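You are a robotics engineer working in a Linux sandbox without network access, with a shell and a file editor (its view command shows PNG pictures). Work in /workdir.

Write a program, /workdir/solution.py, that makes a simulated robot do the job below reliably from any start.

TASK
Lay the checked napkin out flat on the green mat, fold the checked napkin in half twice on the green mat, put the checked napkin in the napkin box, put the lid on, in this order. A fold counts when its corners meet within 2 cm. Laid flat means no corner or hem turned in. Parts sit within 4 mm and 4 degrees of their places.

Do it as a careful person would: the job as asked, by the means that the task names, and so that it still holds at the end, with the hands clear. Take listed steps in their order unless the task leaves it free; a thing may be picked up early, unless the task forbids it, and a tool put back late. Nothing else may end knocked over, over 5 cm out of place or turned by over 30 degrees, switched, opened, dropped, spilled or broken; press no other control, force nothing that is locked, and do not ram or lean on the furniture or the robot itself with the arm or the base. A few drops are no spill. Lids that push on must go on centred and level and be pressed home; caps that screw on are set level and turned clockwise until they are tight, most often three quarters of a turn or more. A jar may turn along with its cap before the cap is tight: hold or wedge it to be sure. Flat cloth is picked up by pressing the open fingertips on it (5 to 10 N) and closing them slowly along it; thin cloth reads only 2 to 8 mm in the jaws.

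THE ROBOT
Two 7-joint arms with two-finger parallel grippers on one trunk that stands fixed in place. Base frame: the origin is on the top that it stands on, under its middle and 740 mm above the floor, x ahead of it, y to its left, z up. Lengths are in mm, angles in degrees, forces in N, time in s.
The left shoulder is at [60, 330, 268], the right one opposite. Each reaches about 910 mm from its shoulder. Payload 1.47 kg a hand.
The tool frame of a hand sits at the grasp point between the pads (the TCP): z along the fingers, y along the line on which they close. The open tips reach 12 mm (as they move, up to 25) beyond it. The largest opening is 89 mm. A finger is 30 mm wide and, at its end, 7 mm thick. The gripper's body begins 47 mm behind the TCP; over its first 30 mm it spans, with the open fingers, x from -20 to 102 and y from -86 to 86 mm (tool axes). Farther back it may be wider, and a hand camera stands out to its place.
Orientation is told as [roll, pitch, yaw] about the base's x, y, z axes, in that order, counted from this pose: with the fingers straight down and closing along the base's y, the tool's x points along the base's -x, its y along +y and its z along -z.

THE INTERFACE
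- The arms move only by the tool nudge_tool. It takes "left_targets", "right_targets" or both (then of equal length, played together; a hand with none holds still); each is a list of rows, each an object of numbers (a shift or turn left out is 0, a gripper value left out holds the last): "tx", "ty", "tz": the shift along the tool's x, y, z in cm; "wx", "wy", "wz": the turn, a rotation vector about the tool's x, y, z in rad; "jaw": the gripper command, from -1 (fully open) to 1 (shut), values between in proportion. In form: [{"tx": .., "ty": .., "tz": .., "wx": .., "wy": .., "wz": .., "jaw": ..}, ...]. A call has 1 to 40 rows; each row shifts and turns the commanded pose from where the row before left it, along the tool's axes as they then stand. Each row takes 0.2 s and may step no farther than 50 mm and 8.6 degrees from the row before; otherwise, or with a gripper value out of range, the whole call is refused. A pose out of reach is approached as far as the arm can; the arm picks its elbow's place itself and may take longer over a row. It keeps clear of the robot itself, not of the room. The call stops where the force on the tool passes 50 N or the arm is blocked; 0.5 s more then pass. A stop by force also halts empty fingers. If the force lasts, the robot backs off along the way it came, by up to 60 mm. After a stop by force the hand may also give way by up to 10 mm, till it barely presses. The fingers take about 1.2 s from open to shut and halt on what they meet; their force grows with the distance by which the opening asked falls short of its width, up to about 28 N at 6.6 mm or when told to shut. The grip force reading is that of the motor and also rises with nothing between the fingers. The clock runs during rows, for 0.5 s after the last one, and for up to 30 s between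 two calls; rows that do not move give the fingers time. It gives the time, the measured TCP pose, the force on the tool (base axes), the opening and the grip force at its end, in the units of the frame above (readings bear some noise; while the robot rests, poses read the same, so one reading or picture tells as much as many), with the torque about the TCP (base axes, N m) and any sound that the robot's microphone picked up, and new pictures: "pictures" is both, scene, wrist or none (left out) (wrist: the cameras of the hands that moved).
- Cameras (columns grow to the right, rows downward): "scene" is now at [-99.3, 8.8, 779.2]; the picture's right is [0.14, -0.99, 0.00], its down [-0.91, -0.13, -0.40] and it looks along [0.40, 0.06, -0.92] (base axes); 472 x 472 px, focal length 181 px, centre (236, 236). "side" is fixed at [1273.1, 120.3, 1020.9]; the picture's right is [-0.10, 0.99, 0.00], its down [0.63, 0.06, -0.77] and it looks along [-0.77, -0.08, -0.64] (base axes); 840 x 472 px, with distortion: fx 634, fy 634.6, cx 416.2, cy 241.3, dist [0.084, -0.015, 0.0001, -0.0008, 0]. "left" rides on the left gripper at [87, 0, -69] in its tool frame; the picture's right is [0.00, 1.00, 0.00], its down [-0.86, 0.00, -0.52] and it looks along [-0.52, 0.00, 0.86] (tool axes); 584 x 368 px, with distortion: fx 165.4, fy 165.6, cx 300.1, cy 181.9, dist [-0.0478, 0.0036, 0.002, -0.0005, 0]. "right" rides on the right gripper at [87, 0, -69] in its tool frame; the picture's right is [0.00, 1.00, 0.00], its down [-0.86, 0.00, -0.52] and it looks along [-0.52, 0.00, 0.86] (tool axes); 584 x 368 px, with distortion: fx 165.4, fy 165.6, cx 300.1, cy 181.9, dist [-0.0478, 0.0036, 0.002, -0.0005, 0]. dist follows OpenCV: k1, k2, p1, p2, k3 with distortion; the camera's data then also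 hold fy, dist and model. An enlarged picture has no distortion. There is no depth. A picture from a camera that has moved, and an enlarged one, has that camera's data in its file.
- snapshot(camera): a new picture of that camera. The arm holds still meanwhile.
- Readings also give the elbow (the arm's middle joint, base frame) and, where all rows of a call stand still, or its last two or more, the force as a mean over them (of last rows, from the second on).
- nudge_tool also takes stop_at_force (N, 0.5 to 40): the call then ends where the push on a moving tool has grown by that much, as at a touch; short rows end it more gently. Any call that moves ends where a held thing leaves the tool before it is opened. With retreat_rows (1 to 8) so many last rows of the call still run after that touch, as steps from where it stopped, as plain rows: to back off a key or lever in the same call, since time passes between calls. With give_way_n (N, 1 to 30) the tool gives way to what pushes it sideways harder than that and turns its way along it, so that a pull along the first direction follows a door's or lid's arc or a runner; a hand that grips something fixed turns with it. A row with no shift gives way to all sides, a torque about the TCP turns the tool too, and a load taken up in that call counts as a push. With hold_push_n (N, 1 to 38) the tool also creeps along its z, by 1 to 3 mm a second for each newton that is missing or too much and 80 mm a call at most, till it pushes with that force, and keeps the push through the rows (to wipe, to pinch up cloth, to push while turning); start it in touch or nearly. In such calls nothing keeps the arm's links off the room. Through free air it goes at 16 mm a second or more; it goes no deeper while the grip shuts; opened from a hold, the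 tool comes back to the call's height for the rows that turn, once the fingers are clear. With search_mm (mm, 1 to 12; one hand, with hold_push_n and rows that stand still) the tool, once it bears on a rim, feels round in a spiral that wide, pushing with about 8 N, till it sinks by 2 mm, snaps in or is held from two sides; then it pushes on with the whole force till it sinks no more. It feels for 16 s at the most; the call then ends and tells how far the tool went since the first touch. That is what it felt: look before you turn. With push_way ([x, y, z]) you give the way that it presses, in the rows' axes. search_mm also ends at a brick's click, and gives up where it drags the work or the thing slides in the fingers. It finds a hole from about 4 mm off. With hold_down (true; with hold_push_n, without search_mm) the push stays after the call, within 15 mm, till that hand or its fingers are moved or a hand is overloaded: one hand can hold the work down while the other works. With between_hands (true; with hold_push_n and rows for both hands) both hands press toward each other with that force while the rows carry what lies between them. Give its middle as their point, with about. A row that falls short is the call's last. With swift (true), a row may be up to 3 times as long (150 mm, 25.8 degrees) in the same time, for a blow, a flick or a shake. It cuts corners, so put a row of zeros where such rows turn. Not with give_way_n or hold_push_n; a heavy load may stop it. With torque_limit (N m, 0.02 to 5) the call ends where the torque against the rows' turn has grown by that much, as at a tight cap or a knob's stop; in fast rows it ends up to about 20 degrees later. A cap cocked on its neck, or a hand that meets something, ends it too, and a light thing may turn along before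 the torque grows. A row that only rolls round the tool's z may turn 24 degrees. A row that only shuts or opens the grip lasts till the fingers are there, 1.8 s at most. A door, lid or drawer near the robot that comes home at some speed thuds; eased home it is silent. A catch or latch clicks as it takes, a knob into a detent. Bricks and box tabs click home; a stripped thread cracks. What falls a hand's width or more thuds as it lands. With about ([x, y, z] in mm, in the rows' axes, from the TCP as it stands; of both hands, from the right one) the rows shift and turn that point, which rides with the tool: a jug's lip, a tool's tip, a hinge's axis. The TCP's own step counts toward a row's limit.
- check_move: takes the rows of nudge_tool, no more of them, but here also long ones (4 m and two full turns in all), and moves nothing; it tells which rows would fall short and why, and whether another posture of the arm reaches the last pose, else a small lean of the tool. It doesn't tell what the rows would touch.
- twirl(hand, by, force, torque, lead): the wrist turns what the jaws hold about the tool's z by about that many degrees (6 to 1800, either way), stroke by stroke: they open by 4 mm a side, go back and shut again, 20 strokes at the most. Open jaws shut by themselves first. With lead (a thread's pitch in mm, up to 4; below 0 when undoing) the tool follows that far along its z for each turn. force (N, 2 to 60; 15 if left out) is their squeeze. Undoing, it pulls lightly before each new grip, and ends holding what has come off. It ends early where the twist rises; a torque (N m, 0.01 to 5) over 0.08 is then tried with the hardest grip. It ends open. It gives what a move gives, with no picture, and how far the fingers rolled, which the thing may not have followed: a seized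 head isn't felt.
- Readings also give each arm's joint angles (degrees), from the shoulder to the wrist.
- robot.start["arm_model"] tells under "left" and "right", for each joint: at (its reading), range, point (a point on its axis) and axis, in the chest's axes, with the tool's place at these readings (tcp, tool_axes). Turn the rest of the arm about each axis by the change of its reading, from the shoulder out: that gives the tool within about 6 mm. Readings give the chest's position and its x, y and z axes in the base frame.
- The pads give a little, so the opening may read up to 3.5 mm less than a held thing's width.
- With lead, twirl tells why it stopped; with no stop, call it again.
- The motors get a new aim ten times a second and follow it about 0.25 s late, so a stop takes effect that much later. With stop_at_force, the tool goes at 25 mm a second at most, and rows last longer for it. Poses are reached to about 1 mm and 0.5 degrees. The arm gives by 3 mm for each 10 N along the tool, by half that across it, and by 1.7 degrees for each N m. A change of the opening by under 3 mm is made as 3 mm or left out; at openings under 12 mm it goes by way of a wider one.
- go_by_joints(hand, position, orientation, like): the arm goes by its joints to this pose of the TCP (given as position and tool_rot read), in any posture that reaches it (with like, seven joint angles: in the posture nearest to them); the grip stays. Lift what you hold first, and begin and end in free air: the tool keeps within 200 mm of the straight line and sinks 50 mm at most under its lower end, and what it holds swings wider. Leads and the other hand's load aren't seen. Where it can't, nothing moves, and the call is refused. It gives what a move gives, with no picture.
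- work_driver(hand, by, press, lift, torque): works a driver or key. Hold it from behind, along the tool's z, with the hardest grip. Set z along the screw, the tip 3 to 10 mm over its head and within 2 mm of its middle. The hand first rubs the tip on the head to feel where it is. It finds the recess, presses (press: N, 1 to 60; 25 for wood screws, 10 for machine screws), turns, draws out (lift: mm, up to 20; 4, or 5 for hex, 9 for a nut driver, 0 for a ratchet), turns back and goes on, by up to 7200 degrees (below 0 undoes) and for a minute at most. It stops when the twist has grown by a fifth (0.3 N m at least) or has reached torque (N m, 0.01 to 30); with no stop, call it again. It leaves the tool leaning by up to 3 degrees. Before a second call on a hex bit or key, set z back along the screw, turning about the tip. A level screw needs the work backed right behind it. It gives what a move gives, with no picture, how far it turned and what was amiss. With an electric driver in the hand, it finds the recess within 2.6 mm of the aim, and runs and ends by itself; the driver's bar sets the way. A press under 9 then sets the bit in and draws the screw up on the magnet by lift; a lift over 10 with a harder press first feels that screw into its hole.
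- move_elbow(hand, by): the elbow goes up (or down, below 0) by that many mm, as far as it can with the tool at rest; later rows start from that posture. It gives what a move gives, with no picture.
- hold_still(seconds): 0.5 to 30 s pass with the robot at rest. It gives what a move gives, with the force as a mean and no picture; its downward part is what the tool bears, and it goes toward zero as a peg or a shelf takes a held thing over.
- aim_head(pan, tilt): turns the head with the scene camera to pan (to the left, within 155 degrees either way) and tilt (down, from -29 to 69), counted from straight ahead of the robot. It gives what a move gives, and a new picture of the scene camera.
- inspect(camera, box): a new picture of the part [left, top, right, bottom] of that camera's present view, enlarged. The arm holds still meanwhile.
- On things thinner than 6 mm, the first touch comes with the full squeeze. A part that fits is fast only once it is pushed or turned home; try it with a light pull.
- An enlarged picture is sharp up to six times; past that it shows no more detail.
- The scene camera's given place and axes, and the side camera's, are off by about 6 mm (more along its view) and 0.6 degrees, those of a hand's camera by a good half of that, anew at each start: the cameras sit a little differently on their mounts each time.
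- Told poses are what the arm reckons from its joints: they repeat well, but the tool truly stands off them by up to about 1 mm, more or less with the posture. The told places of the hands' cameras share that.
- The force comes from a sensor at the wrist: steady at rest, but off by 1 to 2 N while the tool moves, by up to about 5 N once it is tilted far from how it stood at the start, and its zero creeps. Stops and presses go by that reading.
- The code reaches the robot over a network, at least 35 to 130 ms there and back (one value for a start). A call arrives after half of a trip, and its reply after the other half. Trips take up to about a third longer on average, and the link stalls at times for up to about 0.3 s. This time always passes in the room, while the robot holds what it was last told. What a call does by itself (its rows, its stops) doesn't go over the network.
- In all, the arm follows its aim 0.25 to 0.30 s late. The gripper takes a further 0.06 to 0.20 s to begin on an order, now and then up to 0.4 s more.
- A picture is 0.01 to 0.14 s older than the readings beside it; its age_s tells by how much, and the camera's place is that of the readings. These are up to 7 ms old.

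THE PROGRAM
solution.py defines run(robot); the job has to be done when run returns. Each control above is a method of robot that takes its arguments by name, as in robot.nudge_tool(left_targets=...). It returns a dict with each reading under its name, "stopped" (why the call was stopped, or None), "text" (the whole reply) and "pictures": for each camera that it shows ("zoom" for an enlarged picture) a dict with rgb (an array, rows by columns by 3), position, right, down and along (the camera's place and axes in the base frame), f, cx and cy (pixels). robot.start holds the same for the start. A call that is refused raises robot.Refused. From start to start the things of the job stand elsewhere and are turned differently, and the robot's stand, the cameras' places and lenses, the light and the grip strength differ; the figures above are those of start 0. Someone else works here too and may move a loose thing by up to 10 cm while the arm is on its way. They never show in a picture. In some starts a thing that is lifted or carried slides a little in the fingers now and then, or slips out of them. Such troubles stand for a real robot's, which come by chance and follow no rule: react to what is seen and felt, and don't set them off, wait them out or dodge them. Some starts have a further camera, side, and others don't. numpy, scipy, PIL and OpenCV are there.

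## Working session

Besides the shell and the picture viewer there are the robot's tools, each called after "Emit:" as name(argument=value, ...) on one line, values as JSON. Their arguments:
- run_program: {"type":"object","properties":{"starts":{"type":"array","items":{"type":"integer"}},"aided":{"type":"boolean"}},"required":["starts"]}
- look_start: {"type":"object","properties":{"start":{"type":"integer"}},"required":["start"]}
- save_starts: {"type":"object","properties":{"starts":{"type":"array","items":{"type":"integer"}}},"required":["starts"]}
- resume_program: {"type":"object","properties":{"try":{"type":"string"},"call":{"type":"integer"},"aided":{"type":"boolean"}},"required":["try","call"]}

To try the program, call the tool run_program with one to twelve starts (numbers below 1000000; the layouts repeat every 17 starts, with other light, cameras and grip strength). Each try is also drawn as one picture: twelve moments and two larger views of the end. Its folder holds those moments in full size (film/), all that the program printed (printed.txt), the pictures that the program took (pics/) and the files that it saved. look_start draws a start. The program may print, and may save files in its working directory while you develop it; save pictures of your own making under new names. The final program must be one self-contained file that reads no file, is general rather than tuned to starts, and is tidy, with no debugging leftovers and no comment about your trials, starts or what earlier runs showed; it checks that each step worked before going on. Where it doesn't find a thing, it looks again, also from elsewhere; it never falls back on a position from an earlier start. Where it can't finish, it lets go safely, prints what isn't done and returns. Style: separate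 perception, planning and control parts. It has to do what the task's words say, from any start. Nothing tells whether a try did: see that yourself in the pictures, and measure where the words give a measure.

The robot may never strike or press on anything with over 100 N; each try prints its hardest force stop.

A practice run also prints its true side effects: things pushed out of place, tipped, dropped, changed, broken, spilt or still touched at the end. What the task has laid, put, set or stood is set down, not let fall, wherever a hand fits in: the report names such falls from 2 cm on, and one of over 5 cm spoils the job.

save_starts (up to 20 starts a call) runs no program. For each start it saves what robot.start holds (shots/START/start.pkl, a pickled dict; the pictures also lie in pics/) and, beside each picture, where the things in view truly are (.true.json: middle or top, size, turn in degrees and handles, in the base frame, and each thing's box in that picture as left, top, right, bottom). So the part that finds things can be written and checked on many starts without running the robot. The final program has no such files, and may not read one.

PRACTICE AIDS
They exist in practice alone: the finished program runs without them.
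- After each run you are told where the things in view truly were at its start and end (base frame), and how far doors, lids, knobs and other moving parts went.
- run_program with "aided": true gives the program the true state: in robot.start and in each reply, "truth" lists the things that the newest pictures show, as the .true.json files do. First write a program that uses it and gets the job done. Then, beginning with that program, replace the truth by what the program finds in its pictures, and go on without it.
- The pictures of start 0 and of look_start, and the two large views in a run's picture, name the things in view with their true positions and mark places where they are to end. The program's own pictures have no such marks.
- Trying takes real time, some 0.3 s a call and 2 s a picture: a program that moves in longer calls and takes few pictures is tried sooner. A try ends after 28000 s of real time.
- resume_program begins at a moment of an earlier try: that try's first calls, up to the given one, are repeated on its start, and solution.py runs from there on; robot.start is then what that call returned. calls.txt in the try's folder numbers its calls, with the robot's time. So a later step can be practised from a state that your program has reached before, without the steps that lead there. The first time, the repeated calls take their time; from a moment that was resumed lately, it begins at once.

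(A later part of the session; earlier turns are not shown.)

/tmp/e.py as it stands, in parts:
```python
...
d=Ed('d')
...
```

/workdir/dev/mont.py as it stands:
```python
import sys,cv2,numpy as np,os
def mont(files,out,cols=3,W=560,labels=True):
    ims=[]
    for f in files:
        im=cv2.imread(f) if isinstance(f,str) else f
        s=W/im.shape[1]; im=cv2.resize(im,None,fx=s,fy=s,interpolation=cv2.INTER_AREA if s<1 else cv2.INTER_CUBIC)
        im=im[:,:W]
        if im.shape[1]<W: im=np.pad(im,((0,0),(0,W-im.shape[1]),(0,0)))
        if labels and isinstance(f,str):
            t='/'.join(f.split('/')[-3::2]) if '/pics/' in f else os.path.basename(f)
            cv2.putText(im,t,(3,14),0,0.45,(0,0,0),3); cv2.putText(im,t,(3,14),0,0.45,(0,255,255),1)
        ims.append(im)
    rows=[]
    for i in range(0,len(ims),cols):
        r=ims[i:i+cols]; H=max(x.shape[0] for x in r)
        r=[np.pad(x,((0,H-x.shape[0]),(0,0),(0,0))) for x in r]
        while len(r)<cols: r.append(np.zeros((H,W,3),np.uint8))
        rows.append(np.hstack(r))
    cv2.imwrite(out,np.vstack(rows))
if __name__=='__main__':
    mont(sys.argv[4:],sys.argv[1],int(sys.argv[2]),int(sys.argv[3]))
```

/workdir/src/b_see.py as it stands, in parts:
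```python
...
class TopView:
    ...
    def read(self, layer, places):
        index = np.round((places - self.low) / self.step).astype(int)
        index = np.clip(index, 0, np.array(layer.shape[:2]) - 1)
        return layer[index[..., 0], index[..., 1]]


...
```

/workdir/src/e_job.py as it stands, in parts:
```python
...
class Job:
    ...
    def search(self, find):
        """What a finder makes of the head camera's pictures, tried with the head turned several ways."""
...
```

```bash
cd /workdir; python3 - <<'E'
import re,glob
for f in sorted(glob.glob('runs/08[0123]_start*/log.txt')):
    L=open(f).read().split('\n')
    for i,l in enumerate(L):
        if 'STAGE folded twice' in l:
            j=i
            while 'REL before' not in L[j]: j-=1
            seg=L[j-3:i+3]
            out=[f.split('/')[1]]
            for s in seg:
                if any(k in s for k in('REL','RESULT','FOLD','INFO sweep','plan ')): out.append('   '+s.strip()[5:150])
            print('\n'.join(out))
E
```

```text
082_start17
   plan middle w161 rl t-8 c169 -290
   REL before [[-155, 77, 2], [-149, 79, 3], [157, 72, 9], [157, 76, 12]]
   INFO sweep [('left', 3.3, 8.0)]
   REL hang [[276, 82, 32], [276, 84, 32], [305, 75, 15], [304, 87, 27]]
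   REL end [[151, 89, 1], [153, 88, 2], [177, 76, 12], [164, 88, 16]]
   RESULT [3, 18, 18, 20, 28, 31] top 20.0
   FOLD 2 [158.2 166.  171.8 161.6] 8.6 [ 8.1  1.3 11.   3.7]
082_start18
   plan middle w163 rl t-4 c169 -290
   REL before [[-155, 76, 5], [-157, 77, 6], [161, 75, 1], [157, 76, 10]]
   INFO sweep [('left', 3.1, 8.0)]
   REL hang [[281, 85, 27], [269, 83, 30], [283, 89, 28], [292, 90, 32]]
   REL end [[166, 87, 1], [158, 87, 1], [165, 92, 3], [162, 91, 14]]
   RESULT [5, 7, 8, 11, 14, 14] top 14.0
   FOLD 2 [163.6 167.8 164.4 160.5] 4.1 [6.5 4.8 5.9 2.9]
082_start19
   plan middle w162 rl t-6 c169 -290
   REL before [[-152, 79, 2], [-157, 81, 2], [153, 72, 7], [161, 74, 3]]
   INFO sweep [('left', 8.0, 5.8)]
   REL hang [[280, 86, 26], [279, 90, 29], [304, 88, 40], [290, 94, 26]]
   REL end [[166, 77, 1], [159, 81, 1], [157, 89, 8], [168, 92, 4]]
   RESULT [8, 11, 12, 14, 16, 17] top 21.0
   FOLD 2 [165.2 168.4 168.7 161.2] 8.0 [3.2 9.8 2.6 5.8]
082_start21
   plan middle w163 rl t-9 c169 -290
   REL before [[-147, 76, 1], [-155, 79, 1], [162, 70, 1], [159, 74, 10]]
   INFO sweep [('left', 3.2, 8.1)]
   REL hang [[287, 90, 43], [267, 92, 43], [297, 72, 14], [305, 88, 31]]
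   REL end [[145, 93, 3], [142, 99, 5], [181, 73, 1], [165, 88, 9]]
   RESULT [7, 22, 24, 26, 42, 48] top 27.0
   FOLD 2 [161.3 179.5 172.3 163.8] 14.6 [ 8.   1.  22.4  3.9]
082_start25
   plan middle w162 rl t-8 c169 -290
   REL before [[-153, 72, 6], [-154, 77, 9], [161, 74, 10], [154, 78, 14]]
   INFO sweep [('left', 3.0, 8.7)]
   REL hang [[275, 74, 26], [275, 84, 29], [312, 72, 25], [315, 80, 37]]
   REL end [[163, 83, 1], [155, 93, 1], [166, 88, 14], [160, 87, 16]]
   RESULT [7, 13, 14, 16, 17, 18] top 18.0
   FOLD 2 [162.2 167.3 163.9 161.3] 7.8 [11.1  1.7  6.   5.1]
082_start26
   plan middle w162 rl t-9 c169 -290
   REL before [[-147, 71, 13], [-156, 80, 5], [160, 71, 4], [158, 75, 9]]
   INFO sweep [('left', 5.3, 9.0)]
   REL hang [[284, 79, 32], [288, 87, 25], [303, 81, 22], [313, 85, 29]]
   REL end [[153, 87, 1], [165, 89, 3], [168, 83, 11], [165, 85, 17]]
   RESULT [7, 10, 12, 15, 19, 20] top 17.0
   FOLD 2 [162.3 165.7 161.1 160.4] 3.8 [5.3 1.2 5.6 2.7]
082_start30
   plan middle w162 rl t-5 c169 -290
   REL before [[-147, 71, 8], [-156, 75, 13], [158, 76, 7], [159, 77, 5]]
   INFO sweep [('left', 6.1, 8.4)]
   REL hang [[281, 80, 31], [271, 87, 29], [310, 88, 41], [306, 82, 27]]
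   REL end [[156, 87, 4], [153, 95, 1], [152, 95, 10], [159, 97, 8]]
   RESULT [7, 9, 9, 9, 11, 11] top 21.0
   FOLD 2 [162.4 165.2 161.3 164.2] 8.7 [12.9  2.4  5.7  3.8]
082_start31
   plan middle w162 rl t-5 c169 -290
   REL before [[-153, 76, 5], [-158, 78, 6], [160, 73, 1], [154, 76, 4]]
   INFO sweep [('left', 2.8, 7.9)]
   REL hang [[290, 73, 24], [277, 86, 27], [298, 74, 22], [298, 77, 31]]
   REL end [[161, 78, 1], [157, 86, 1], [166, 88, 6], [162, 87, 7]]
   RESULT [4, 8, 9, 11, 11, 12] top 23.0
   FOLD 2 [165.6 162.6 158.2 163.1] 5.8 [8.5 2.5 1.9 2.6]
082_start33
   plan middle w163 rl t-3 c169 -290
   REL before [[-159, 76, 15], [-157, 79, 1], [157, 74, 1], [152, 77, 4]]
   INFO sweep [('left', 10.0, 7.9)]
   REL hang [[265, 84, 24], [233, 29, 1], [293, 40, 1], [288, 85, 38]]
   REL end [[171, 83, 1], [161, 12, 1], [215, 22, 4], [159, 88, 1]]
   RESULT [13, 55, 72, 75, 76, 87] top 40.0
   FOLD 2 [176.  185.6 197.8 156.8] 32.7 [ 1.  17.3 36.6  3.3]
083_start17
   plan middle w162 rl t-9 c169 -290
   REL before [[-148, 61, 5], [-152, 78, 14], [153, 76, 1], [157, 78, 7]]
   INFO sweep [('left', 9.6, 8.6)]
   REL hang [[280, 62, 24], [270, 87, 29], [277, 82, 23], [297, 86, 29]]
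   REL end [[171, 62, 1], [167, 91, 1], [171, 85, 1], [171, 84, 5]]
   RESULT [4, 8, 9, 23, 23, 30] top 22.0
   FOLD 2 [163.3 166.4 162.4 163.7] 6.4 [5.9 1.6 9.7 3.8]
083_start18
   plan middle w161 rl t-3 c169 -290
   REL before [[-143, 63, 1], [-158, 76, 2], [152, 79, 13], [156, 79, 1]]
   INFO sweep [('left', 7.4, 8.0)]
   REL hang [[301, 74, 40], [286, 97, 40], [311, 85, 37], [297, 85, 28]]
   REL end [[153, 73, 10], [151, 96, 1], [157, 85, 22], [166, 86, 6]]
   RESULT [17, 18, 18, 19, 25, 25] top 22.0
   FOLD 2 [165.6 176.2 162.6 163.1] 13.2 [ 1.7  1.4 15.8  4.2]
083_start18
   plan middle w163 rl t-4 c169 -290
   REL before [[-146, 72, 4], [-156, 74, 13], [160, 76, 7], [152, 77, 18]]
   INFO sweep [('left', 3.1, 8.1)]
   REL hang [[288, 79, 30], [269, 88, 30], [299, 91, 30], [310, 98, 53]]
   REL end [[161, 81, 1], [157, 89, 1], [161, 96, 13], [144, 95, 21]]
   RESULT [9, 14, 19, 19, 25, 30] top 21.0
   FOLD 2 [164.7 172.6 165.4 158.4] 7.3 [6.6 9.5 7.6 3.8]
083_start20
   plan middle w162 rl t-9 c169 -290
   REL before [[-151, 79, 1], [-155, 82, 4], [162, 73, 2], [158, 76, 1]]
   INFO sweep [('left', 6.7, 8.1)]
   REL hang [[268, 83, 28], [265, 88, 32], [285, 81, 24], [286, 86, 35]]
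   REL end [[159, 91, 1], [153, 95, 1], [161, 94, 3], [156, 96, 2]]
   RESULT [3, 5, 6, 6, 7, 8] top 20.0
   FOLD 2 [162.5 162.9 161.3 163.9] 6.9 [10.1  1.4  6.1  6.2]
083_start21
   plan middle w163 rl t-8 c169 -290
   REL before [[-156, 76, 2], [-150, 77, 1], [162, 75, 2], [157, 76, 7]]
   INFO sweep [('left', 3.2, 8.0)]
   REL hang [[288, 96, 41], [284, 83, 31], [292, 69, 11], [296, 78, 28]]
   REL end [[146, 103, 9], [161, 89, 1], [182, 75, 2], [169, 80, 11]]
   RESULT [15, 17, 22, 25, 32, 46] top 29.0
   FOLD 2 [164.2 193.3 165.5 173.2] 19.3 [12.9  1.7 29.8 11.8]
083_start21
   plan middle w161 rl t-10 c169 -290
   REL before [[-154, 79, 1], [-150, 80, 1], [155, 69, 12], [159, 71, 1]]
   INFO sweep [('left', 8.1, 9.3)]
   REL hang [[287, 97, 37], [270, 95, 47], [303, 74, 27], [287, 65, 7]]
   REL end [[152, 99, 8], [143, 97, 6], [167, 77, 14], [185, 67, 1]]
   RESULT [9, 24, 27, 32, 46, 52] top 19.0
   FOLD 2 [164.8 186.2 177.5 164.1] 22.9 [ 6.6  1.7 30.3  3.1]
083_start22
   plan middle w162 rl t-5 c169 -290
   REL before [[-152, 77, 1], [-157, 78, 5], [159, 77, 4], [154, 78, 4]]
   INFO sweep [('left', 5.9, 8.7)]
   REL hang [[281, 85, 31], [277, 89, 31], [293, 90, 26], [294, 93, 40]]
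   REL end [[160, 91, 4], [158, 94, 1], [164, 97, 5], [156, 97, 6]]
   RESULT [5, 6, 7, 8, 8, 8] top 17.0
   FOLD 2 [164.5 163.2 164.7 162.6] 2.6 [1.6 1.6 3.5 3.7]
083_start23
   plan middle w164 rl t-4 c169 -290
   REL before [[-156, 76, 11], [-152, 77, 8], [157, 77, 1], [154, 80, 1]]
   INFO sweep [('left', 3.2, 6.5)]
   REL hang [[271, 88, 28], [277, 82, 31], [283, 81, 27], [288, 88, 43]]
   REL end [[160, 90, 1], [163, 87, 1], [164, 90, 1], [150, 96, 2]]
   RESULT [3, 4, 4, 12, 15, 16] top 23.0
   FOLD 2 [162.2 168.4 166.4 160. ] 7.3 [8.2 7.5 9.2 3. ]
083_start24
   plan middle w164 rl t-4 c169 -290
   REL before [[-157, 75, 1], [-152, 77, 13], [157, 79, 7], [156, 79, 6]]
   INFO sweep [('left', 5.1, 8.6)]
   REL hang [[291, 81, 23], [270, 87, 41], [304, 83, 28], [298, 85, 26]]
   REL end [[170, 79, 1], [153, 93, 1], [168, 87, 8], [167, 89, 5]]
   RESULT [4, 11, 11, 15, 17, 21] top 19.0
   FOLD 2 [165.9 168.8 161.9 168.4] 6.5 [6.4 1.4 7.2 3.8]
083_start25
   plan middle w162 rl t-8 c169 -290
   REL before [[-156, 78, 1], [-156, 78, 7], [160, 75, 1], [158, 78, 1]]
   INFO sweep [('left', 5.3, 8.1)]
   REL hang [[297, 87, 28], [279, 89, 30], [297, 83, 24], [299, 88, 27]]
   REL end [[163, 88, 5], [157, 90, 1], [167, 84, 4], [165, 87, 5]]
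   RESULT [2, 4, 6, 8, 9, 12] top 13.0
   FOLD 2 [164.1 167.4 160.7 159. ] 3.2 [2.9 4.5 4.9 2. ]
083_start27
   plan middle w163 rl t-2 c169 -290
   REL before [[-153, 79, 1], [-156, 83, 9], [161, 73, 2], [158, 76, 2]]
   INFO sweep [('left', 3.2, 5.7)]
   REL hang [[286, 89, 29], [279, 97, 33], [295, 91, 27], [296, 95, 39]]
   REL end [[162, 94, 1], [154, 101, 1], [163, 98, 3], [153, 99, 5]]
   RESULT [5, 5, 10, 10, 11, 11] top 16.0
   FOLD 2 [165.5 164.3 164.1 161.7] 4.0 [2.9 1.7 6.3 5.2]
083_start29
   plan middle w164 rl t-9 c169 -290
   REL before [[-154, 77, 1], [-157, 81, 7], [158, 74, 1], [155, 76, 1]]
   INFO sweep [('left', 3.2, 9.0)]
   REL hang [[288, 76, 26], [283, 86, 28], [296, 81, 26], [296, 82, 28]]
   REL end [[161, 77, 6], [159, 86, 4], [164, 80, 8], [165, 81, 10]]
   RESULT [2, 5, 6, 8, 9, 10] top 19.0
   FOLD 2 [161.  168.8 164.7 162.5] 5.5 [6.3 5.2 8.  5. ]
083_start31
   plan middle w163 rl t-5 c169 -290
   REL before [[-153, 76, 1], [-154, 79, 7], [161, 76, 6], [155, 76, 7]]
   INFO sweep [('left', 5.6, 7.9)]
   REL hang [[276, 61, 1], [293, 89, 37], [302, 87, 24], [302, 93, 47]]
   REL end [[161, 37, 1], [151, 91, 3], [166, 89, 5], [149, 92, 3]]
   RESULT [1, 16, 17, 52, 55, 56] top 19.0
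   FOLD 2 [164.7 174.1 172.2 162.7] 11.5 [ 9.5 11.8  9.7  3.7]
083_start32
   plan middle w165 rl t-1 c169 -290
   REL before [[-155, 73, 7], [-157, 75, 9], [158, 74, 8], [155, 77, 11]]
   INFO sweep [('left', 4.1, 9.1)]
   REL hang [[279, 75, 24], [272, 79, 29], [297, 82, 26], [304, 86, 28]]
   REL end [[167, 82, 1], [161, 82, 1], [168, 87, 10], [169, 87, 11]]
   RESULT [1, 5, 10, 12, 12, 13] top 20.0
   FOLD 2 [168.9 171.6 165.  162.4] 7.2 [6.7 9.2 2.7 3.2]
```

```bash
cd /workdir; grep -H "INFO level\|INFO pulled" runs/083_start*/log.txt | cut -c1-150; python3 dev/mont.py v/m.png 6 320 runs/083_start21/peek_*_{open,swept}_l.png runs/082_start21/peek_*_{open,swept}_l.png runs/082_start17/peek_*_{open,swept}_l.png runs/083_start2[0279]/peek_*_{open,swept}_l.png runs/083_start23/peek_*_{open,swept}_l.png
```

```text
runs/083_start17/log.txt:  NOTE INFO level [0.  0.3] -13.7 11.9
runs/083_start17/log.txt:  NOTE INFO pulled 5.1
runs/083_start18/log.txt:  NOTE INFO level [0.  0.3] -16.0 9.4
runs/083_start18/log.txt:  NOTE INFO pulled 6.3
runs/083_start18/log.txt:  NOTE INFO level [0.  0.3] -12.6 10.2
runs/083_start18/log.txt:  NOTE INFO pulled 6.6
runs/083_start20/log.txt:  NOTE INFO level [0.  0.3] 5.1 10.5
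runs/083_start20/log.txt:  NOTE INFO pulled 6.0
runs/083_start21/log.txt:  NOTE INFO level [0.  0.2] -12.2 10.2
runs/083_start21/log.txt:  NOTE INFO pulled 5.3
runs/083_start21/log.txt:  NOTE INFO level [0.  0.3] -3.9 9.5
runs/083_start21/log.txt:  NOTE INFO pulled 6.1
runs/083_start22/log.txt:  NOTE INFO level [0.  0.3] -16.4 10.1
runs/083_start22/log.txt:  NOTE INFO pulled 4.6
runs/083_start23/log.txt:  NOTE INFO level [0.  0.3] 4.2 10.6
runs/083_start23/log.txt:  NOTE INFO pulled 4.9
runs/083_start24/log.txt:  NOTE INFO level [0.  0.5] -10.0 10.3
runs/083_start24/log.txt:  NOTE INFO pulled 3.5
runs/083_start25/log.txt:  NOTE INFO level [0.  0.2] -13.7 9.3
runs/083_start25/log.txt:  NOTE INFO pulled 5.1
runs/083_start27/log.txt:  NOTE INFO level [0.  0.3] -11.0 9.6
runs/083_start27/log.txt:  NOTE INFO pulled 5.5
runs/083_start29/log.txt:  NOTE INFO level [0.  0.3] -14.1 11.3
runs/083_start29/log.txt:  NOTE INFO pulled 5.5
runs/083_start31/log.txt:  NOTE INFO level [0.  0.1] -4.3 9.0
runs/083_start31/log.txt:  NOTE INFO pulled 4.5
runs/083_start32/log.txt:  NOTE INFO level [0.  0.3] -3.6 9.1
runs/083_start32/log.txt:  NOTE INFO pulled 4.2
```

View /workdir/v/m.png

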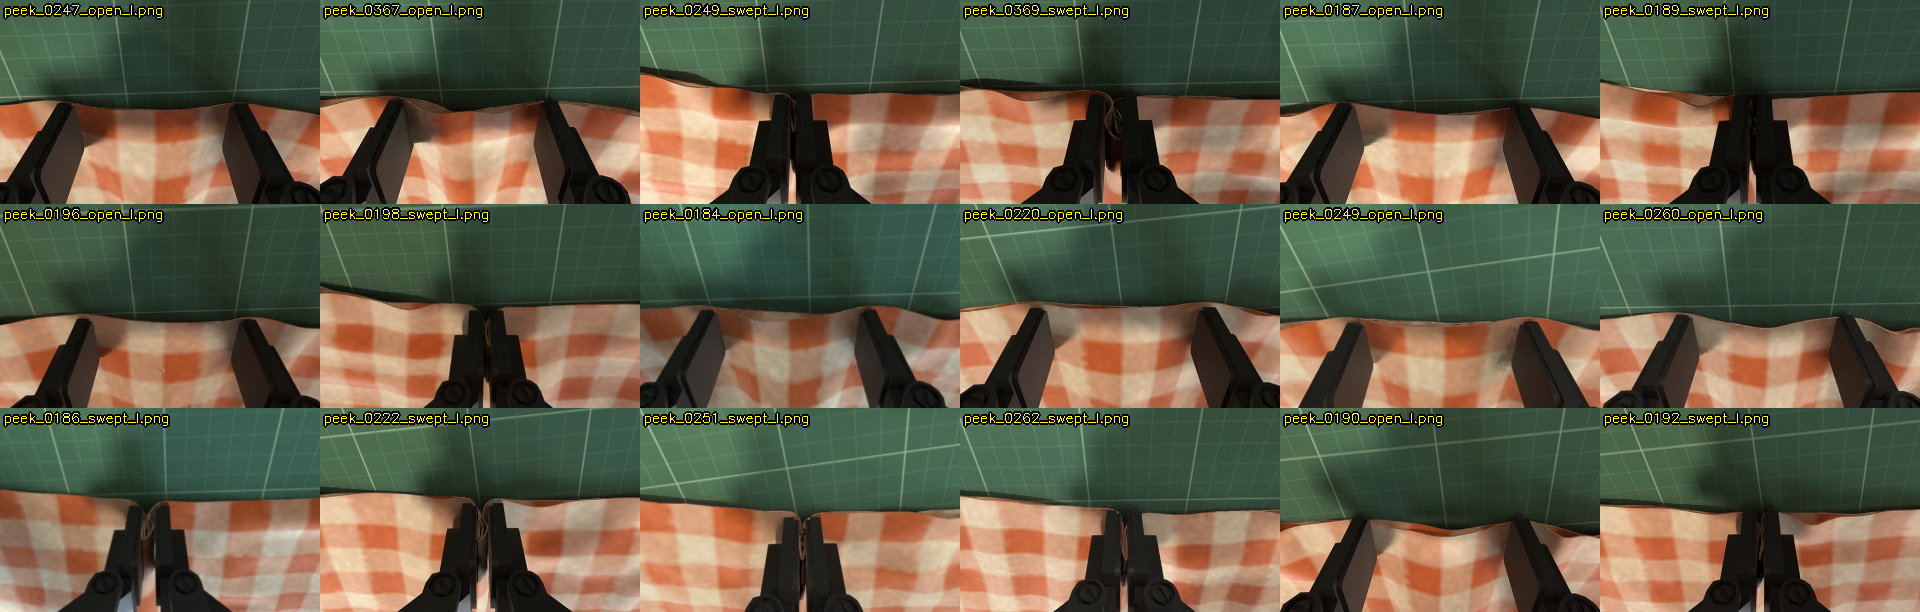

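```bash
cd /workdir; for s in 21 20 29; do echo == $s; grep -n -B8 -A14 "INFO level" runs/083_start$s/log.txt | grep -v "TRUE\|insp" | cut -c1-330 | sed 's/ j\[[^]]*\]//g' | head -22; done; grep -n "hold_push_n" src_0*/d_control.py | grep -i "openings" | cut -c1-170 | tail -12
```

```text
== 21
329-[236 1244s c420.3] nudge 13  l:[312.2  46.8 110.7] [ -0.2  -0.2 -92.3] F[-0.5, 0.0, -0.1] M[-0.01, -0.08, -0.01] o29.7 g0 r:[306.7 -82.9 110.6] [-0.2  0.2 88.1] F[-0.2, 0.3, 0.1] M[-0.04, -0.04, 0.0] o29.7 g0
330-[237 1245s c420.3] check 13 
331-    ! every row is in reach
332-  NOTE plan middle w163 rl t-8 c169 -290
333-  NOTE REL before [[-156, 76, 2], [-150, 77, 1], [162, 75, 2], [157, 76, 7]]
334-[238 1251s c422.8] nudge 5  l:[310.4  44.3  20.6] [  0.1   0.  -92.3] F[-0.3, 0.2, 0.1] M[-0.02, -0.05, -0.02] o71.6 g0
335-[239 1257s c423.9] nudge 2 {'hold_push_n': 8} l:[311.6  44.5  19.4] [ -0.1   0.  -92.2] F[-2.2, 1.3, 10.2] M[0.08, 0.09, -0.01] o72.9 g3
336-[240 1261s c424.7] nudge 1  l:[311.9  44.4  19.3] [ -0.3   0.  -92.1] F[-1.5, 1.6, 10.2] M[0.08, 0.09, -0.01] o73.2 g4
337:  NOTE INFO level [0.  0.2] -12.2 10.2
338-[241 1268s c426.0] nudge 3  r:[307.3 -83.6  27.1] [-0.1  0.1 88. ] F[-0.1, 0.3, 0.1] M[-0.04, -0.03, 0.01] o29.7 g0
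339-[242 1274s c427.0] nudge 2 {'hold_push_n': 5.0} r:[307.3 -82.6  26.2] [-0.1  0.  88. ] F[-1.0, -1.7, 7.9] M[0.0, 0.04, 0.02] o30.0 g1
340-[243 1284s c428.7] nudge 1 {'hold_push_n': 5.0} r:[307.  -82.5  26.1] [-0.3 -0.1 87.9] F[0.2, 0.7, 2.6] M[0.04, -0.04, 0.0] o1.9 g10
341-[244 1289s c429.6] nudge 1  r:[306.5 -83.2  39.4] [-0.3 -0.1 87.9] F[0.0, 0.4, -0.3] M[0.04, -0.02, 0.01] o1.9 g9
342-[245 1294s c430.7] nudge 2  r:[306.2 -83.2  51.7] [-0.3 -0.1 87.9] F[-0.2, 1.1, -1.0] M[0.02, -0.06, 0.0] o1.9 g10
343-[246 1303s c432.4] nudge 6 {'stop_at_force': 2} r:[305.6 -88.2  51.7] [-0.2  0.  87.9] F[-0.1, 1.2, -0.4] M[-0.04, -0.03, 0.0] o1.9 g10
344-    ! stopped in row 5 (right hand): the force on the tool changed by as much as was asked; the commanded pose now lies on the row's line, as far along as the tool got
345-  NOTE INFO pulled 5.3
348-[248 1358s c443.4] nudge 15 {'hold_push_n': 8} l:[312.6  41.7  26.6] [ -0.2  -0.4 -92.1] F[-1.4, -0.2, 8.0] M[-0.01, -0.07, -0.01] o3.2 g13
349-  NOTE INFO sweep [('left', 3.2, 8.0)]
--
517-[356 2055s c683.0] nudge 13  l:[311.9  45.  109.7] [ -0.2   0.3 -91.3] F[-0.3, -0.1, -0.1] M[0.0, -0.04, -0.01] o30.0 g0 r:[309.8 -83.6 109.3] [ 0.1  0.1 89. ] F[-0.2, 0.4, -0.1] M[-0.05, -0.04, 0.0] o30.8 g0
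518-[357 2055s c683.0] check 13 
== 20
241-[173 923s c332.6] nudge 13  l:[338.5  47.1 108.4] [  0.   -0.2 -91.6] F[-0.1, 0.0, 0.2] M[0.01, -0.01, -0.01] o29.9 g0 r:[333.5 -81.1 110.6] [ 0.1  0.  88.7] F[0.3, -0.2, 0.3] M[0.05, 0.04, 0.02] o30.4 g0
242-[174 924s c332.6] check 13 
243-    ! every row is in reach
244-  NOTE plan middle w162 rl t-9 c169 -290
245-  NOTE REL before [[-151, 79, 1], [-155, 82, 4], [162, 73, 2], [158, 76, 1]]
246-[175 929s c335.2] nudge 5  l:[338.9  44.9  21.2] [  0.2   0.1 -91.8] F[-0.3, -0.2, 0.5] M[0.03, -0.04, -0.01] o71.6 g0
247-[176 933s c336.2] nudge 2 {'hold_push_n': 8} l:[339.5  44.4  18.7] [  0.1   0.  -91.8] F[-1.0, 1.7, 10.3] M[0.07, 0.12, 0.0] o72.8 g3
248-[177 937s c337.1] nudge 1  l:[340.3  44.2  18.7] [ -0.3  -0.1 -91.7] F[-0.9, 2.3, 10.5] M[0.05, -0.08, 0.02] o73.1 g3
249:  NOTE INFO level [0.  0.3] 5.1 10.5
250-[178 941s c338.3] nudge 3  r:[333.1 -82.8  27.1] [ 0.3  0.1 88.7] F[-0.2, -0.1, 0.3] M[0.04, -0.02, 0.01] o30.4 g0
251-[179 945s c339.4] nudge 2 {'hold_push_n': 5.0} r:[333.8 -82.7  26.5] [ 0.1  0.  88.6] F[-1.4, -0.9, 7.2] M[0.09, 0.08, 0.0] o30.4 g1
252-[180 957s c341.6] nudge 1 {'hold_push_n': 5.0} r:[333.8 -82.7  26.5] [ 0.1 -0.2 88.7] F[0.7, -0.4, 4.8] M[0.06, 0.03, 0.02] o1.7 g25
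253-[181 961s c342.5] nudge 1  r:[332.6 -82.6  37.8] [ 0.2 -0.2 88.7] F[0.1, 0.6, 0.2] M[0.02, -0.01, 0.01] o1.7 g25
254-[182 968s c344.3] nudge 2  r:[334.1 -82.5  52.9] [ 0.   0.2 88.2] F[0.3, 1.6, -0.5] M[0.01, 0.01, 0.02] o1.7 g27
255-[183 975s c346.0] nudge 5 {'stop_at_force': 2} r:[333.7 -88.1  52.5] [ 0.   0.2 88.2] F[0.1, 0.8, -0.1] M[0.05, 0.0, 0.02] o1.7 g26
256-    ! stopped in row 5 (right hand): the force on the tool changed by as much as was asked; the commanded pose now lies on the row's line, as far along as the tool got
257-  NOTE INFO pulled 6.0
260-[185 1021s c357.5] nudge 15 {'hold_push_n': 8} l:[341.6  40.7  26.2] [ -0.1  -0.4 -91.9] F[0.8, -0.1, 8.1] M[0.07, -0.09, -0.02] o6.7 g3
261-  NOTE INFO sweep [('left', 6.7, 8.1)]
== 29
355-[249 1432s c488.7] nudge 13  l:[314.8  46.3 110.4] [ -0.1  -0.1 -91.1] F[0.2, 0.0, -0.1] M[-0.01, 0.03, -0.01] o30.0 g0 r:[313.5 -83.9 110.4] [-0.1  0.4 88.8] F[0.7, 0.1, -0.6] M[-0.01, 0.12, 0.0] o29.5 g0
356-[250 1433s c488.7] check 13 
357-    ! every row is in reach
358-  NOTE plan middle w164 rl t-9 c169 -290
359-  NOTE REL before [[-154, 77, 1], [-157, 81, 7], [158, 74, 1], [155, 76, 1]]
360-[251 1436s c490.5] nudge 5  l:[315.   46.8  20.8] [  0.   -0.2 -91.1] F[0.0, -0.1, 0.1] M[0.0, 0.01, -0.01] o71.5 g0
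361-[252 1441s c491.5] nudge 2 {'hold_push_n': 8} l:[316.1  45.5  19.4] [ -0.1  -0.2 -91.1] F[-1.7, 1.8, 11.3] M[0.09, 0.17, -0.01] o73.2 g5
362-[253 1444s c492.3] nudge 1  l:[316.2  45.5  19.4] [ -0.1  -0.2 -91.1] F[-1.7, 1.9, 11.3] M[0.1, 0.18, -0.02] o73.2 g4
363:  NOTE INFO level [0.  0.3] -14.1 11.3
364-[254 1451s c493.6] nudge 3  r:[312.6 -84.8  27.1] [ 0.3  0.1 88.8] F[0.8, 0.0, -0.3] M[0.04, 0.11, 0.01] o29.5 g0
365-[255 1456s c494.6] nudge 2 {'hold_push_n': 5.0} r:[313.3 -83.5  26.2] [ 0.2 -0.1 88.8] F[-0.5, -2.2, 10.1] M[0.0, 0.13, 0.01] o30.0 g1
366-[256 1472s c498.0] nudge 1 {'hold_push_n': 5.0} r:[313.2 -82.1  26.3] [-0.3 -0.2 88.9] F[1.5, -0.2, 5.3] M[0.05, 0.16, 0.0] o2.0 g28
367-[257 1476s c498.9] nudge 1  r:[312.  -83.4  38.6] [-0.1 -0.1 88.9] F[0.8, 0.9, -1.0] M[0.03, 0.12, 0.01] o2.0 g28
368-[258 1481s c499.9] nudge 2  r:[312.7 -83.2  52.1] [ 0.2  0.2 88.9] F[0.9, 1.4, -1.2] M[0.03, 0.13, 0.0] o2.0 g28
369-[259 1488s c501.6] nudge 6 {'stop_at_force': 2} r:[313.4 -88.9  52.1] [ 0.2  0.2 88.9] F[0.8, 0.9, -0.8] M[0.04, 0.12, 0.01] o2.0 g29
370-    ! stopped in row 6 (right hand): the force on the tool changed by as much as was asked; the commanded pose now lies on the row's line, as far along as the tool got
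371-  NOTE INFO pulled 5.5
374-[261 1515s c508.0] nudge 15 {'hold_push_n': 8} l:[317.7  41.9  26.7] [  0.3  -0.5 -91. ] F[-1.0, -0.5, 9.0] M[0.01, 0.06, -0.01] o3.2 g28
375-  NOTE INFO sweep [('left', 3.2, 9.0)]
src_078/d_control.py:164:        if self.move([self.stance(hands)] * len(openings), openings, hold_push_n=8, may_stop=True):
src_079/d_control.py:164:        if self.move([self.stance(hands)] * len(openings), openings, hold_push_n=8, may_stop=True):
src_082/d_control.py:164:        if self.move([self.stance(hands)] * len(openings), openings, hold_push_n=8, may_stop=True):
```

```bash
cd /workdir; python3 - <<'E'
import re,glob,numpy as np
for f in sorted(glob.glob('runs/08[23]_start*/log.txt')):
    T=open(f).read()
    g={h:[int(m[1]) for m in re.findall(h+r':\[[^\]]*\] \[[^\]]*\] F\[[^\]]*\] M\[[^\]]*\] o([\d.]+) g(\d+)',T) if 0.6<float(m[0])<12] for h in 'lr'}
    print(f.split('/')[1],{h:np.percentile(v,[10,25,50,75,90,100]).astype(int).tolist() for h,v in g.items()})
E
grep -n -A12 "INFO sweep" runs/083_start21/log.txt | grep -v "TRUE\|insp" | cut -c1-300 | sed 's/ j\[[^]]*\]//g' | head -30
```

```text
082_start17 {'l': [0, 3, 7, 23, 23, 23], 'r': [2, 4, 5, 10, 23, 23]}
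082_start18 {'l': [3, 10, 24, 25, 28, 28], 'r': [0, 4, 12, 28, 28, 29]}
082_start19 {'l': [6, 20, 22, 23, 23, 23], 'r': [3, 8, 21, 23, 23, 23]}
082_start20 {'l': [0, 0, 23, 26, 26, 26], 'r': [0, 2, 26, 26, 26, 26]}
082_start21 {'l': [2, 5, 9, 25, 28, 28], 'r': [3, 6, 7, 10, 22, 28]}
082_start23 {'l': [4, 4, 10, 27, 28, 28], 'r': [2, 4, 9, 28, 28, 28]}
082_start25 {'l': [8, 21, 27, 28, 28, 28], 'r': [3, 5, 7, 19, 28, 28]}
082_start26 {'l': [3, 3, 21, 24, 27, 27], 'r': [7, 10, 27, 27, 27, 27]}
082_start27 {'l': [4, 9, 10, 28, 28, 28], 'r': [5, 6, 19, 28, 28, 28]}
082_start30 {'l': [4, 8, 25, 28, 28, 28], 'r': [4, 6, 27, 28, 28, 28]}
082_start31 {'l': [4, 12, 25, 28, 28, 28], 'r': [3, 4, 9, 28, 28, 28]}
082_start33 {'l': [4, 10, 24, 28, 28, 28], 'r': [6, 7, 13, 28, 28, 28]}
083_start17 {'l': [0, 5, 21, 23, 23, 23], 'r': [0, 2, 4, 22, 23, 23]}
083_start18 {'l': [0, 4, 27, 28, 28, 28], 'r': [0, 5, 27, 28, 28, 28]}
083_start20 {'l': [0, 4, 23, 26, 26, 26], 'r': [0, 5, 9, 26, 26, 27]}
083_start21 {'l': [0, 5, 12, 28, 28, 28], 'r': [0, 4, 10, 28, 28, 29]}
083_start22 {'l': [2, 25, 28, 28, 28, 28], 'r': [0, 5, 11, 28, 28, 28]}
083_start23 {'l': [4, 25, 28, 28, 28, 29], 'r': [5, 6, 28, 28, 28, 29]}
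083_start24 {'l': [0, 4, 19, 21, 21, 22], 'r': [4, 4, 5, 6, 21, 21]}
083_start25 {'l': [0, 8, 25, 28, 28, 29], 'r': [3, 7, 8, 28, 28, 28]}
083_start27 {'l': [6, 8, 25, 28, 28, 28], 'r': [2, 4, 8, 28, 28, 28]}
083_start29 {'l': [4, 9, 27, 28, 28, 28], 'r': [4, 4, 28, 28, 28, 29]}
083_start31 {'l': [5, 6, 11, 28, 28, 28], 'r': [3, 4, 10, 28, 28, 28]}
083_start32 {'l': [3, 6, 8, 28, 28, 28], 'r': [6, 10, 28, 28, 28, 29]}
349:  NOTE INFO sweep [('left', 3.2, 8.0)]
352-[250 1368s c445.1] nudge 4  l:[310.3  46.8  69. ] [  0.2   0.1 -92.5] F[0.0, -0.4, -0.3] M[0.03, -0.03, -0.02] o3.2 g12 r:[306.3 -82.4  70. ] [ 0.3  0.  87.4] F[-0.3, -0.1, -0.4] M[0.05, -0.05, 0.0] o1.9 g10
353-[251 1391s c449.8] nudge 20  l:[587.7 -77.3 179.4] [  -0.2    0.  -100.7] F[-0.4, 0.0, -0.3] M[-0.02, -0.05, 0.0] o3.2 g12 r:[ 563.6 -204.3  178.2] [ 0.2  0.  79.4] F[0.0, 0.1, -0.2] M[0.0, -0.01, 0.01] o1.9 g10
354-[252 1401s c451.0] nudge 3  l:[588.1 -76.5 180.1] [  -0.1   -0.1 -100.7] F[-0.2, -0.1, -0.5] M[0.01, -0.02, 0.0] o3.2 g12 r:[ 563.5 -204.4  178.4] [ 0.2  0.  79.4] F[-0.2, -0.1, -0.4] M[0.03, -0.04, 0.01] o1.9 g10
357-  NOTE REL hang [[288, 96, 41], [284, 83, 31], [292, 69, 11], [296, 78, 28]]
358-[254 1438s c455.1] nudge 16  l:[343.5 -29.5  33.3] [   0.3    0.  -100.6] F[-0.5, -0.1, 0.1] M[0.0, -0.1, 0.0] o3.2 g13 r:[ 319.1 -155.4   33.9] [ 0.1  0.1 79.4] F[-0.2, 0.1, 0.5] M[-0.01, -0.08, 0.02] o1.9 g10
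359-[255 1447s c457.1] nudge 7  l:[305.7 -22.5  68.8] [   0.3    0.  -100.7] F[-0.3, 0.2, -0.2] M[-0.01, -0.02, -0.02] o28.1 g0 r:[ 281.1 -147.8   70.2] [ 0.   0.  78.9] F[-0.1, 0.0, -0.5] M[0.01, -0.03, 0.01] o28.4 g0
360-[256 1452s c461.1] nudge 16  l:[300.3 480.  258.8] [  0.2  -0.1 180. ] F[-0.3, -0.3, -0.2] M[0.04, -0.04, -0.01] o88.3 g0 r:[240.3  -0.1 369.9] [ -0.1  12.1 179.7] F[-0.8, 0.2, -0.4] M[-0.01, -0.14, -0.01] o88.8 g0
361-[257 1453s c461.1] snaps  {'camera': 'right'}
--
537:  NOTE INFO sweep [('left', 8.1, 9.3)]
540-[370 2177s c710.8] nudge 4  l:[311.6  45.5  69.2] [  0.   -0.3 -91.2] F[0.0, -0.2, 0.0] M[0.03, 0.0, -0.02] o2.7 g27 r:[309.6 -82.1  69.4] [-0.3  0.3 88.7] F[-0.4, 0.0, -0.5] M[0.01, -0.05, -0.01] o1.9 g28
541-[371 2206s c716.2] nudge 20  l:[587.8 -77.4 180.4] [  -0.1    0.  -100.7] F[-0.3, -0.3, 0.1] M[0.03, -0.05, 0.02] o2.7 g27 r:[ 562.8 -202.5  179.4] [-0.2  0.  79.4] F[-0.1, 0.2, -0.4] M[-0.01, -0.01, 0.02] o1.9 g28
542-[372 2213s c717.4] nudge 3  l:[587.7 -77.4 180.3] [  -0.1    0.  -100.7] F[-0.2, -0.3, 0.1] M[0.03, -0.03, 0.02] o2.7 g27 r:[ 562.9 -202.5  179.5] [-0.2  0.  79.4] F[-0.1, 0.5, -0.3] M[-0.05, -0.03, 0.01] o1.9 g28
545-  NOTE REL hang [[287, 97, 37], [270, 95, 47], [303, 74, 27], [287, 65, 7]]
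546-[374 2241s c721.5] nudge 16  l:[343.7 -30.8  33.3] [   0.1    0.  -100.7] F[0.2, -0.5, 1.5] M[0.0, -0.05, 0.0] o2.7 g27 r:[ 319.9 -154.7   35.5] [-0.2  0.  79.4] F[0.5, -0.1, 3.7] M[-0.01, -0.05, 0.0] o1.9 g28
547-[375 2249s c724.3] nudge 7  l:[305.5 -24.7  69.8] [   0.     0.  -100.7] F[-0.2, 0.0, 0.2] M[0.0, -0.01, -0.01] o28.1 g0 r:[ 281.4 -147.    70.5] [ 0.1  0.1 79. ] F[-0.1, 0.8, 0.0] M[-0.1, -0.02, 0.0] o28.1 g0
548-[376 2253s c728.1] nudge 16  l:[300.5 481.1 258.9] [  0.1   0.4 179.8] F[0.0, -0.1, 0.1] M[0.02, 0.01, -0.02] o88.3 g0 r:[240.2   0.3 368.7] [  0.1  12.2 179.9] F[-0.1, 0.6, -0.1] M[-0.07, -0.02, -0.02] o88.3 g0
549-[377 2254s c728.1] snaps  {'camera': 'right'}
```

```bash
cd /workdir; python3 - <<'E'
import re,glob,numpy as np
for f in sorted(glob.glob('runs/08[23]_start*/log.txt')):
    L=open(f).read().split('\n')
    for i,l in enumerate(L):
        if 'STAGE folded once' in l:
            j=i
            while 'REL before' not in L[j]: j-=1
            k=j
            while 'flat?' not in L[k]: k-=1
            t=j
            while 'TRUE napkin' not in L[t]: t-=1
            p=j-2
            while 'plan hem' not in L[p] and 'plan loose' not in L[p]: p-=1
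            print(f.split('/')[1], L[p].strip()[10:],'|',L[j-1].strip()[10:],'|',re.search(r'short (\[[^\]]*\])',L[k]).group(1), L[t].strip()[12:].split('open')[0])
            print('      ',L[j].strip()[9:],' ',*[s.strip()[9:] for s in L[j:i] if 'REL end' in s],*[s.strip()[5:22] for s in L[j:i] if 'RESULT' in s])
E
```

```text
082_start17 hem w308 lr t-3 c180 -386 | middle w314 lr t87 c-92 -255 | [0.9 6.5 5.5 6.4] [[146, 149, 1], [456, 160, 1], [462, -154, 2], [156, -151, 1]] 
       before [[-151, -150, 1], [-157, 150, 1], [155, -157, 2], [153, 157, 1]]   end [[151, -157, 9], [160, 149, 3], [155, -156, 12], [157, 155, 2]] RESULT [5, 6, 306
082_start18 hem w308 lr t-7 c180 -407 | middle w319 lr t83 c-96 -290 | [2.4 2.7 2.  6.8] [[559, -150, 7], [557, 163, 1], [244, 152, 2], [258, -160, 4]] 
       before [[-151, -159, 4], [-159, 154, 2], [150, -155, 7], [155, 158, 1]]   end [[152, -160, 1], [157, 156, 5], [154, -157, 10], [158, 157, 6]] RESULT [2, 10, 31
082_start19 hem w308 lr t-4 c180 -407 | middle w318 lr t82 c-96 -290 | [2.4 2.5 8.  5.4] [[238, -154, 3], [550, -146, 1], [543, 166, 1], [234, 152, 3]] 
       before [[-158, -153, 3], [-152, 153, 3], [154, -156, 1], [157, 156, 1]]   end [[156, -162, 3], [156, 151, 2], [154, -154, 7], [158, 156, 2]] RESULT [5, 9, 305
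082_start21 hem w308 rl t4 c0 -340 | middle w317 lr t85 c-92 -255 | [5.3 3.9 2.1 1.8] [[475, -155, 5], [460, 157, 1], [149, 135, 1], [169, -168, 10]] 
       before [[-150, -153, 10], [-154, 151, 1], [156, -156, 5], [158, 156, 1]]   end [[153, -159, 1], [157, 149, 1], [157, -156, 10], [159, 158, 1]] RESULT [9, 10, 30
082_start23 hem w308 lr t9 c180 -458 | middle w319 lr t85 c-96 -290 | [4.  1.4 5.1 6.7] [[533, 125, 1], [227, 110, 16], [225, -193, 3], [534, -189, 1]] 
       before [[-154, -161, 3], [-155, 142, 16], [155, -154, 1], [151, 160, 1]]   end [[154, -161, 1], [157, 151, 1], [157, -152, 1], [154, 161, 2]] RESULT [9, 10, 30
082_start25 hem w308 lr t-1 c180 -386 | middle w316 lr t87 c-92 -290 | [5.9 1.9 5.6 3.4] [[234, -154, 1], [230, 153, 1], [519, 157, 3], [524, -151, 2]] 
       before [[-134, -153, 1], [-133, 154, 1], [156, -155, 2], [156, 153, 3]]   end [[152, -160, 10], [153, 153, 6], [156, -154, 14], [158, 154, 9]] RESULT [6, 8, 307
082_start26 hem w308 lr t100 c180 -386 | middle w314 lr t-1 c-92 -290 | [1.7 5.7 1.5 6.2] [[524, 161, 6], [222, 147, 1], [209, -147, 1], [521, -148, 1]] 
       before [[-155, -154, 1], [-158, 158, 1], [154, -152, 6], [136, 149, 1]]   end [[154, -157, 4], [159, 158, 5], [158, -155, 9], [150, 150, 13]] RESULT [7, 15, 30
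082_start30 hem w308 lr t3 c180 -407 | middle w318 lr t83 c-96 -290 | [7.8 2.9 4.8 5.2] [[545, 168, 1], [552, -146, 3], [242, -149, 1], [245, 154, 1]] 
       before [[-156, -155, 1], [-147, 148, 1], [154, -157, 3], [153, 157, 1]]   end [[156, -157, 5], [148, 150, 8], [155, -155, 7], [153, 158, 13]] RESULT [3, 11, 30
082_start31 hem w308 lr t-4 c180 -455 | middle w319 lr t85 c-96 -290 | [2.3 5.3 5.  3.2] [[230, -201, 1], [540, -200, 1], [542, 111, 4], [232, 109, 9]] 
       before [[-153, -157, 1], [-153, 153, 9], [157, -154, 1], [157, 157, 4]]   end [[154, -159, 1], [155, 154, 5], [158, -153, 4], [158, 159, 6]] RESULT [6, 8, 306
082_start33 hem w308 lr t6 c180 -478 | middle w316 lr t-5 c-99 -255 | [2.9 3.5 4.8 2.6] [[562, -270, 8], [251, -250, 1], [271, 56, 11], [578, 40, 1]] 
       before [[-152, -156, 8], [-154, 156, 1], [159, -149, 1], [153, 158, 11]]   end [[154, -158, 1], [153, 157, 1], [157, -152, 4], [150, 159, 15]] RESULT [7, 14, 30
083_start17 hem w308 lr t-43 c180 -394 | middle w318 rl t-0 c-92 -255 | [7.2 1.3 4.2 0.7] [[456, -174, 11], [477, 137, 3], [166, 148, 10], [163, -150, 1]] 
       before [[-156, -149, 11], [-141, 145, 1], [156, -160, 3], [157, 151, 10]]   end [[157, -153, 1], [141, 147, 5], [159, -157, 7], [157, 152, 14]] RESULT [7, 20, 30
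083_start18 hem FLIP w308 rl t-3 c180 -415 | middle w320 lr t-2 c-96 -290 | [2.  3.8 6.4 2.8] [[250, 154, 1], [559, 133, 2], [538, -177, 9], [236, -158, 14]] 
       before [[-156, -154, 9], [-157, 149, 14], [155, -154, 2], [155, 156, 1]]   end [[154, -160, 1], [145, 140, 1], [154, -156, 13], [159, 154, 2]] RESULT [13, 20, 2
083_start18 hem w308 rl t-23 c0 -398 | middle w317 lr t84 c-96 -290 | [5.6 7.3 1.4 4.9] [[237, -178, 1], [225, 124, 6], [534, 139, 11], [535, -167, 12]] 
       before [[-142, -159, 1], [-155, 143, 6], [156, -147, 12], [154, 159, 11]]   end [[154, -155, 7], [154, 151, 4], [155, -147, 18], [156, 161, 13]] RESULT [13, 14, 2
083_start20 hem w308 rl t1 c0 -398 | middle w317 lr t84 c-92 -290 | [4.9 4.1 3.6 2.7] [[509, 155, 1], [199, 137, 1], [217, -174, 1], [527, -153, 1]] 
       before [[-155, -156, 1], [-153, 156, 1], [155, -155, 1], [157, 154, 1]]   end [[153, -161, 2], [156, 153, 1], [156, -157, 1], [159, 156, 4]] RESULT [5, 5, 309
083_start21 hem w308 lr t3 c180 -394 | middle w320 lr t87 c-92 -255 | [4.5 3.7 1.2 4.9] [[479, 160, 1], [167, 152, 1], [173, -157, 1], [482, -154, 7]] 
       before [[-154, -157, 1], [-156, 152, 1], [155, -158, 7], [156, 156, 1]]   end [[153, -162, 2], [156, 150, 1], [154, -157, 7], [154, 156, 2]] RESULT [6, 7, 307
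083_start21 hem w308 lr t18 c180 -394 | middle w319 lr t-1 c-92 -255 | [2.  6.5 2.6 6.4] [[473, 134, 10], [467, -169, 4], [157, -161, 2], [168, 145, 1]] 
       before [[-154, -156, 4], [-153, 154, 2], [149, -155, 10], [153, 150, 1]]   end [[152, -160, 1], [154, 154, 1], [150, -156, 12], [156, 150, 1]] RESULT [4, 12, 30
083_start22 hem w308 lr t-90 c180 -412 | middle w319 lr t0 c-96 -290 | [7.7 2.9 7.1 2.9] [[527, -185, 1], [553, 126, 1], [246, 155, 1], [219, -151, 2]] 
       before [[-157, -158, 1], [-154, 151, 2], [155, -153, 1], [153, 155, 1]]   end [[155, -160, 4], [155, 152, 1], [156, -155, 4], [157, 156, 5]] RESULT [5, 6, 306
083_start23 hem w308 lr t3 c180 -466 | middle w318 lr t-2 c-96 -290 | [3.9 4.2 4.6 4.2] [[539, -217, 8], [557, 98, 1], [245, 114, 1], [234, -199, 1]] 
       before [[-156, -155, 8], [-159, 150, 1], [159, -151, 1], [154, 161, 1]]   end [[155, -157, 1], [158, 152, 8], [158, -154, 1], [158, 156, 11]] RESULT [4, 5, 306
083_start24 hem w308 rl t-37 c0 -398 | middle w317 lr t-7 c-96 -290 | [1.1 1.9 1.6 2.1] [[243, 152, 11], [249, -161, 2], [558, -157, 1], [550, 155, 1]] 
       before [[-160, -158, 1], [-158, 151, 2], [152, -156, 1], [155, 151, 11]]   end [[157, -158, 6], [156, 156, 1], [156, -159, 7], [157, 151, 13]] RESULT [2, 13, 30
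083_start25 hem w308 lr t3 c180 -394 | middle w319 lr t-0 c-92 -290 | [2.4 4.4 4.8 1.8] [[212, -152, 8], [521, -159, 3], [527, 154, 1], [218, 161, 4]] 
       before [[-155, -158, 3], [-157, 151, 8], [158, -155, 1], [156, 154, 4]]   end [[150, -162, 1], [156, 154, 1], [153, -160, 1], [156, 154, 7]] RESULT [4, 6, 314
083_start27 hem w308 lr t2 c180 -463 | middle w321 lr t-9 c-99 -290 | [2.8 3.6 3.1 1.9] [[242, 153, 1], [556, 148, 1], [554, -164, 5], [243, -159, 6]] 
       before [[-156, -159, 5], [-156, 152, 6], [156, -156, 1], [156, 158, 1]]   end [[154, -159, 2], [154, 155, 1], [158, -156, 2], [158, 158, 9]] RESULT [5, 10, 31
083_start29 hem w308 lr t-93 c180 -392 | middle w318 rl t-1 c-92 -255 | [3.2 4.5 2.7 2.5] [[477, -166, 1], [171, -156, 7], [171, 152, 1], [482, 147, 1]] 
       before [[-156, -156, 1], [-152, 150, 7], [157, -155, 1], [156, 156, 1]]   end [[155, -160, 1], [153, 152, 1], [157, -157, 1], [157, 155, 7]] RESULT [4, 8, 309
083_start31 hem w308 lr t89 c180 -469 | middle w318 lr t84 c-96 -290 | [5.3 2.2 6.3 6.4] [[547, 112, 1], [546, -196, 1], [235, -200, 1], [238, 114, 2]] 
       before [[-158, -156, 1], [-152, 158, 2], [153, -155, 1], [157, 153, 1]]   end [[157, -159, 6], [156, 155, 1], [158, -153, 7], [159, 156, 7]] RESULT [6, 7, 307
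083_start32 loose w308 rl t-35 c180 -337 | middle w321 lr t80 c-99 -255 | [0.8 3.  1.9 5.9] [[561, -241, 4], [547, 72, 4], [241, 60, 1], [251, -250, 1]] 
       before [[-153, -157, 1], [-156, 153, 1], [157, -155, 4], [150, 158, 4]]   end [[154, -157, 8], [155, 156, 7], [156, -155, 11], [156, 157, 9]] RESULT [3, 5, 311
```

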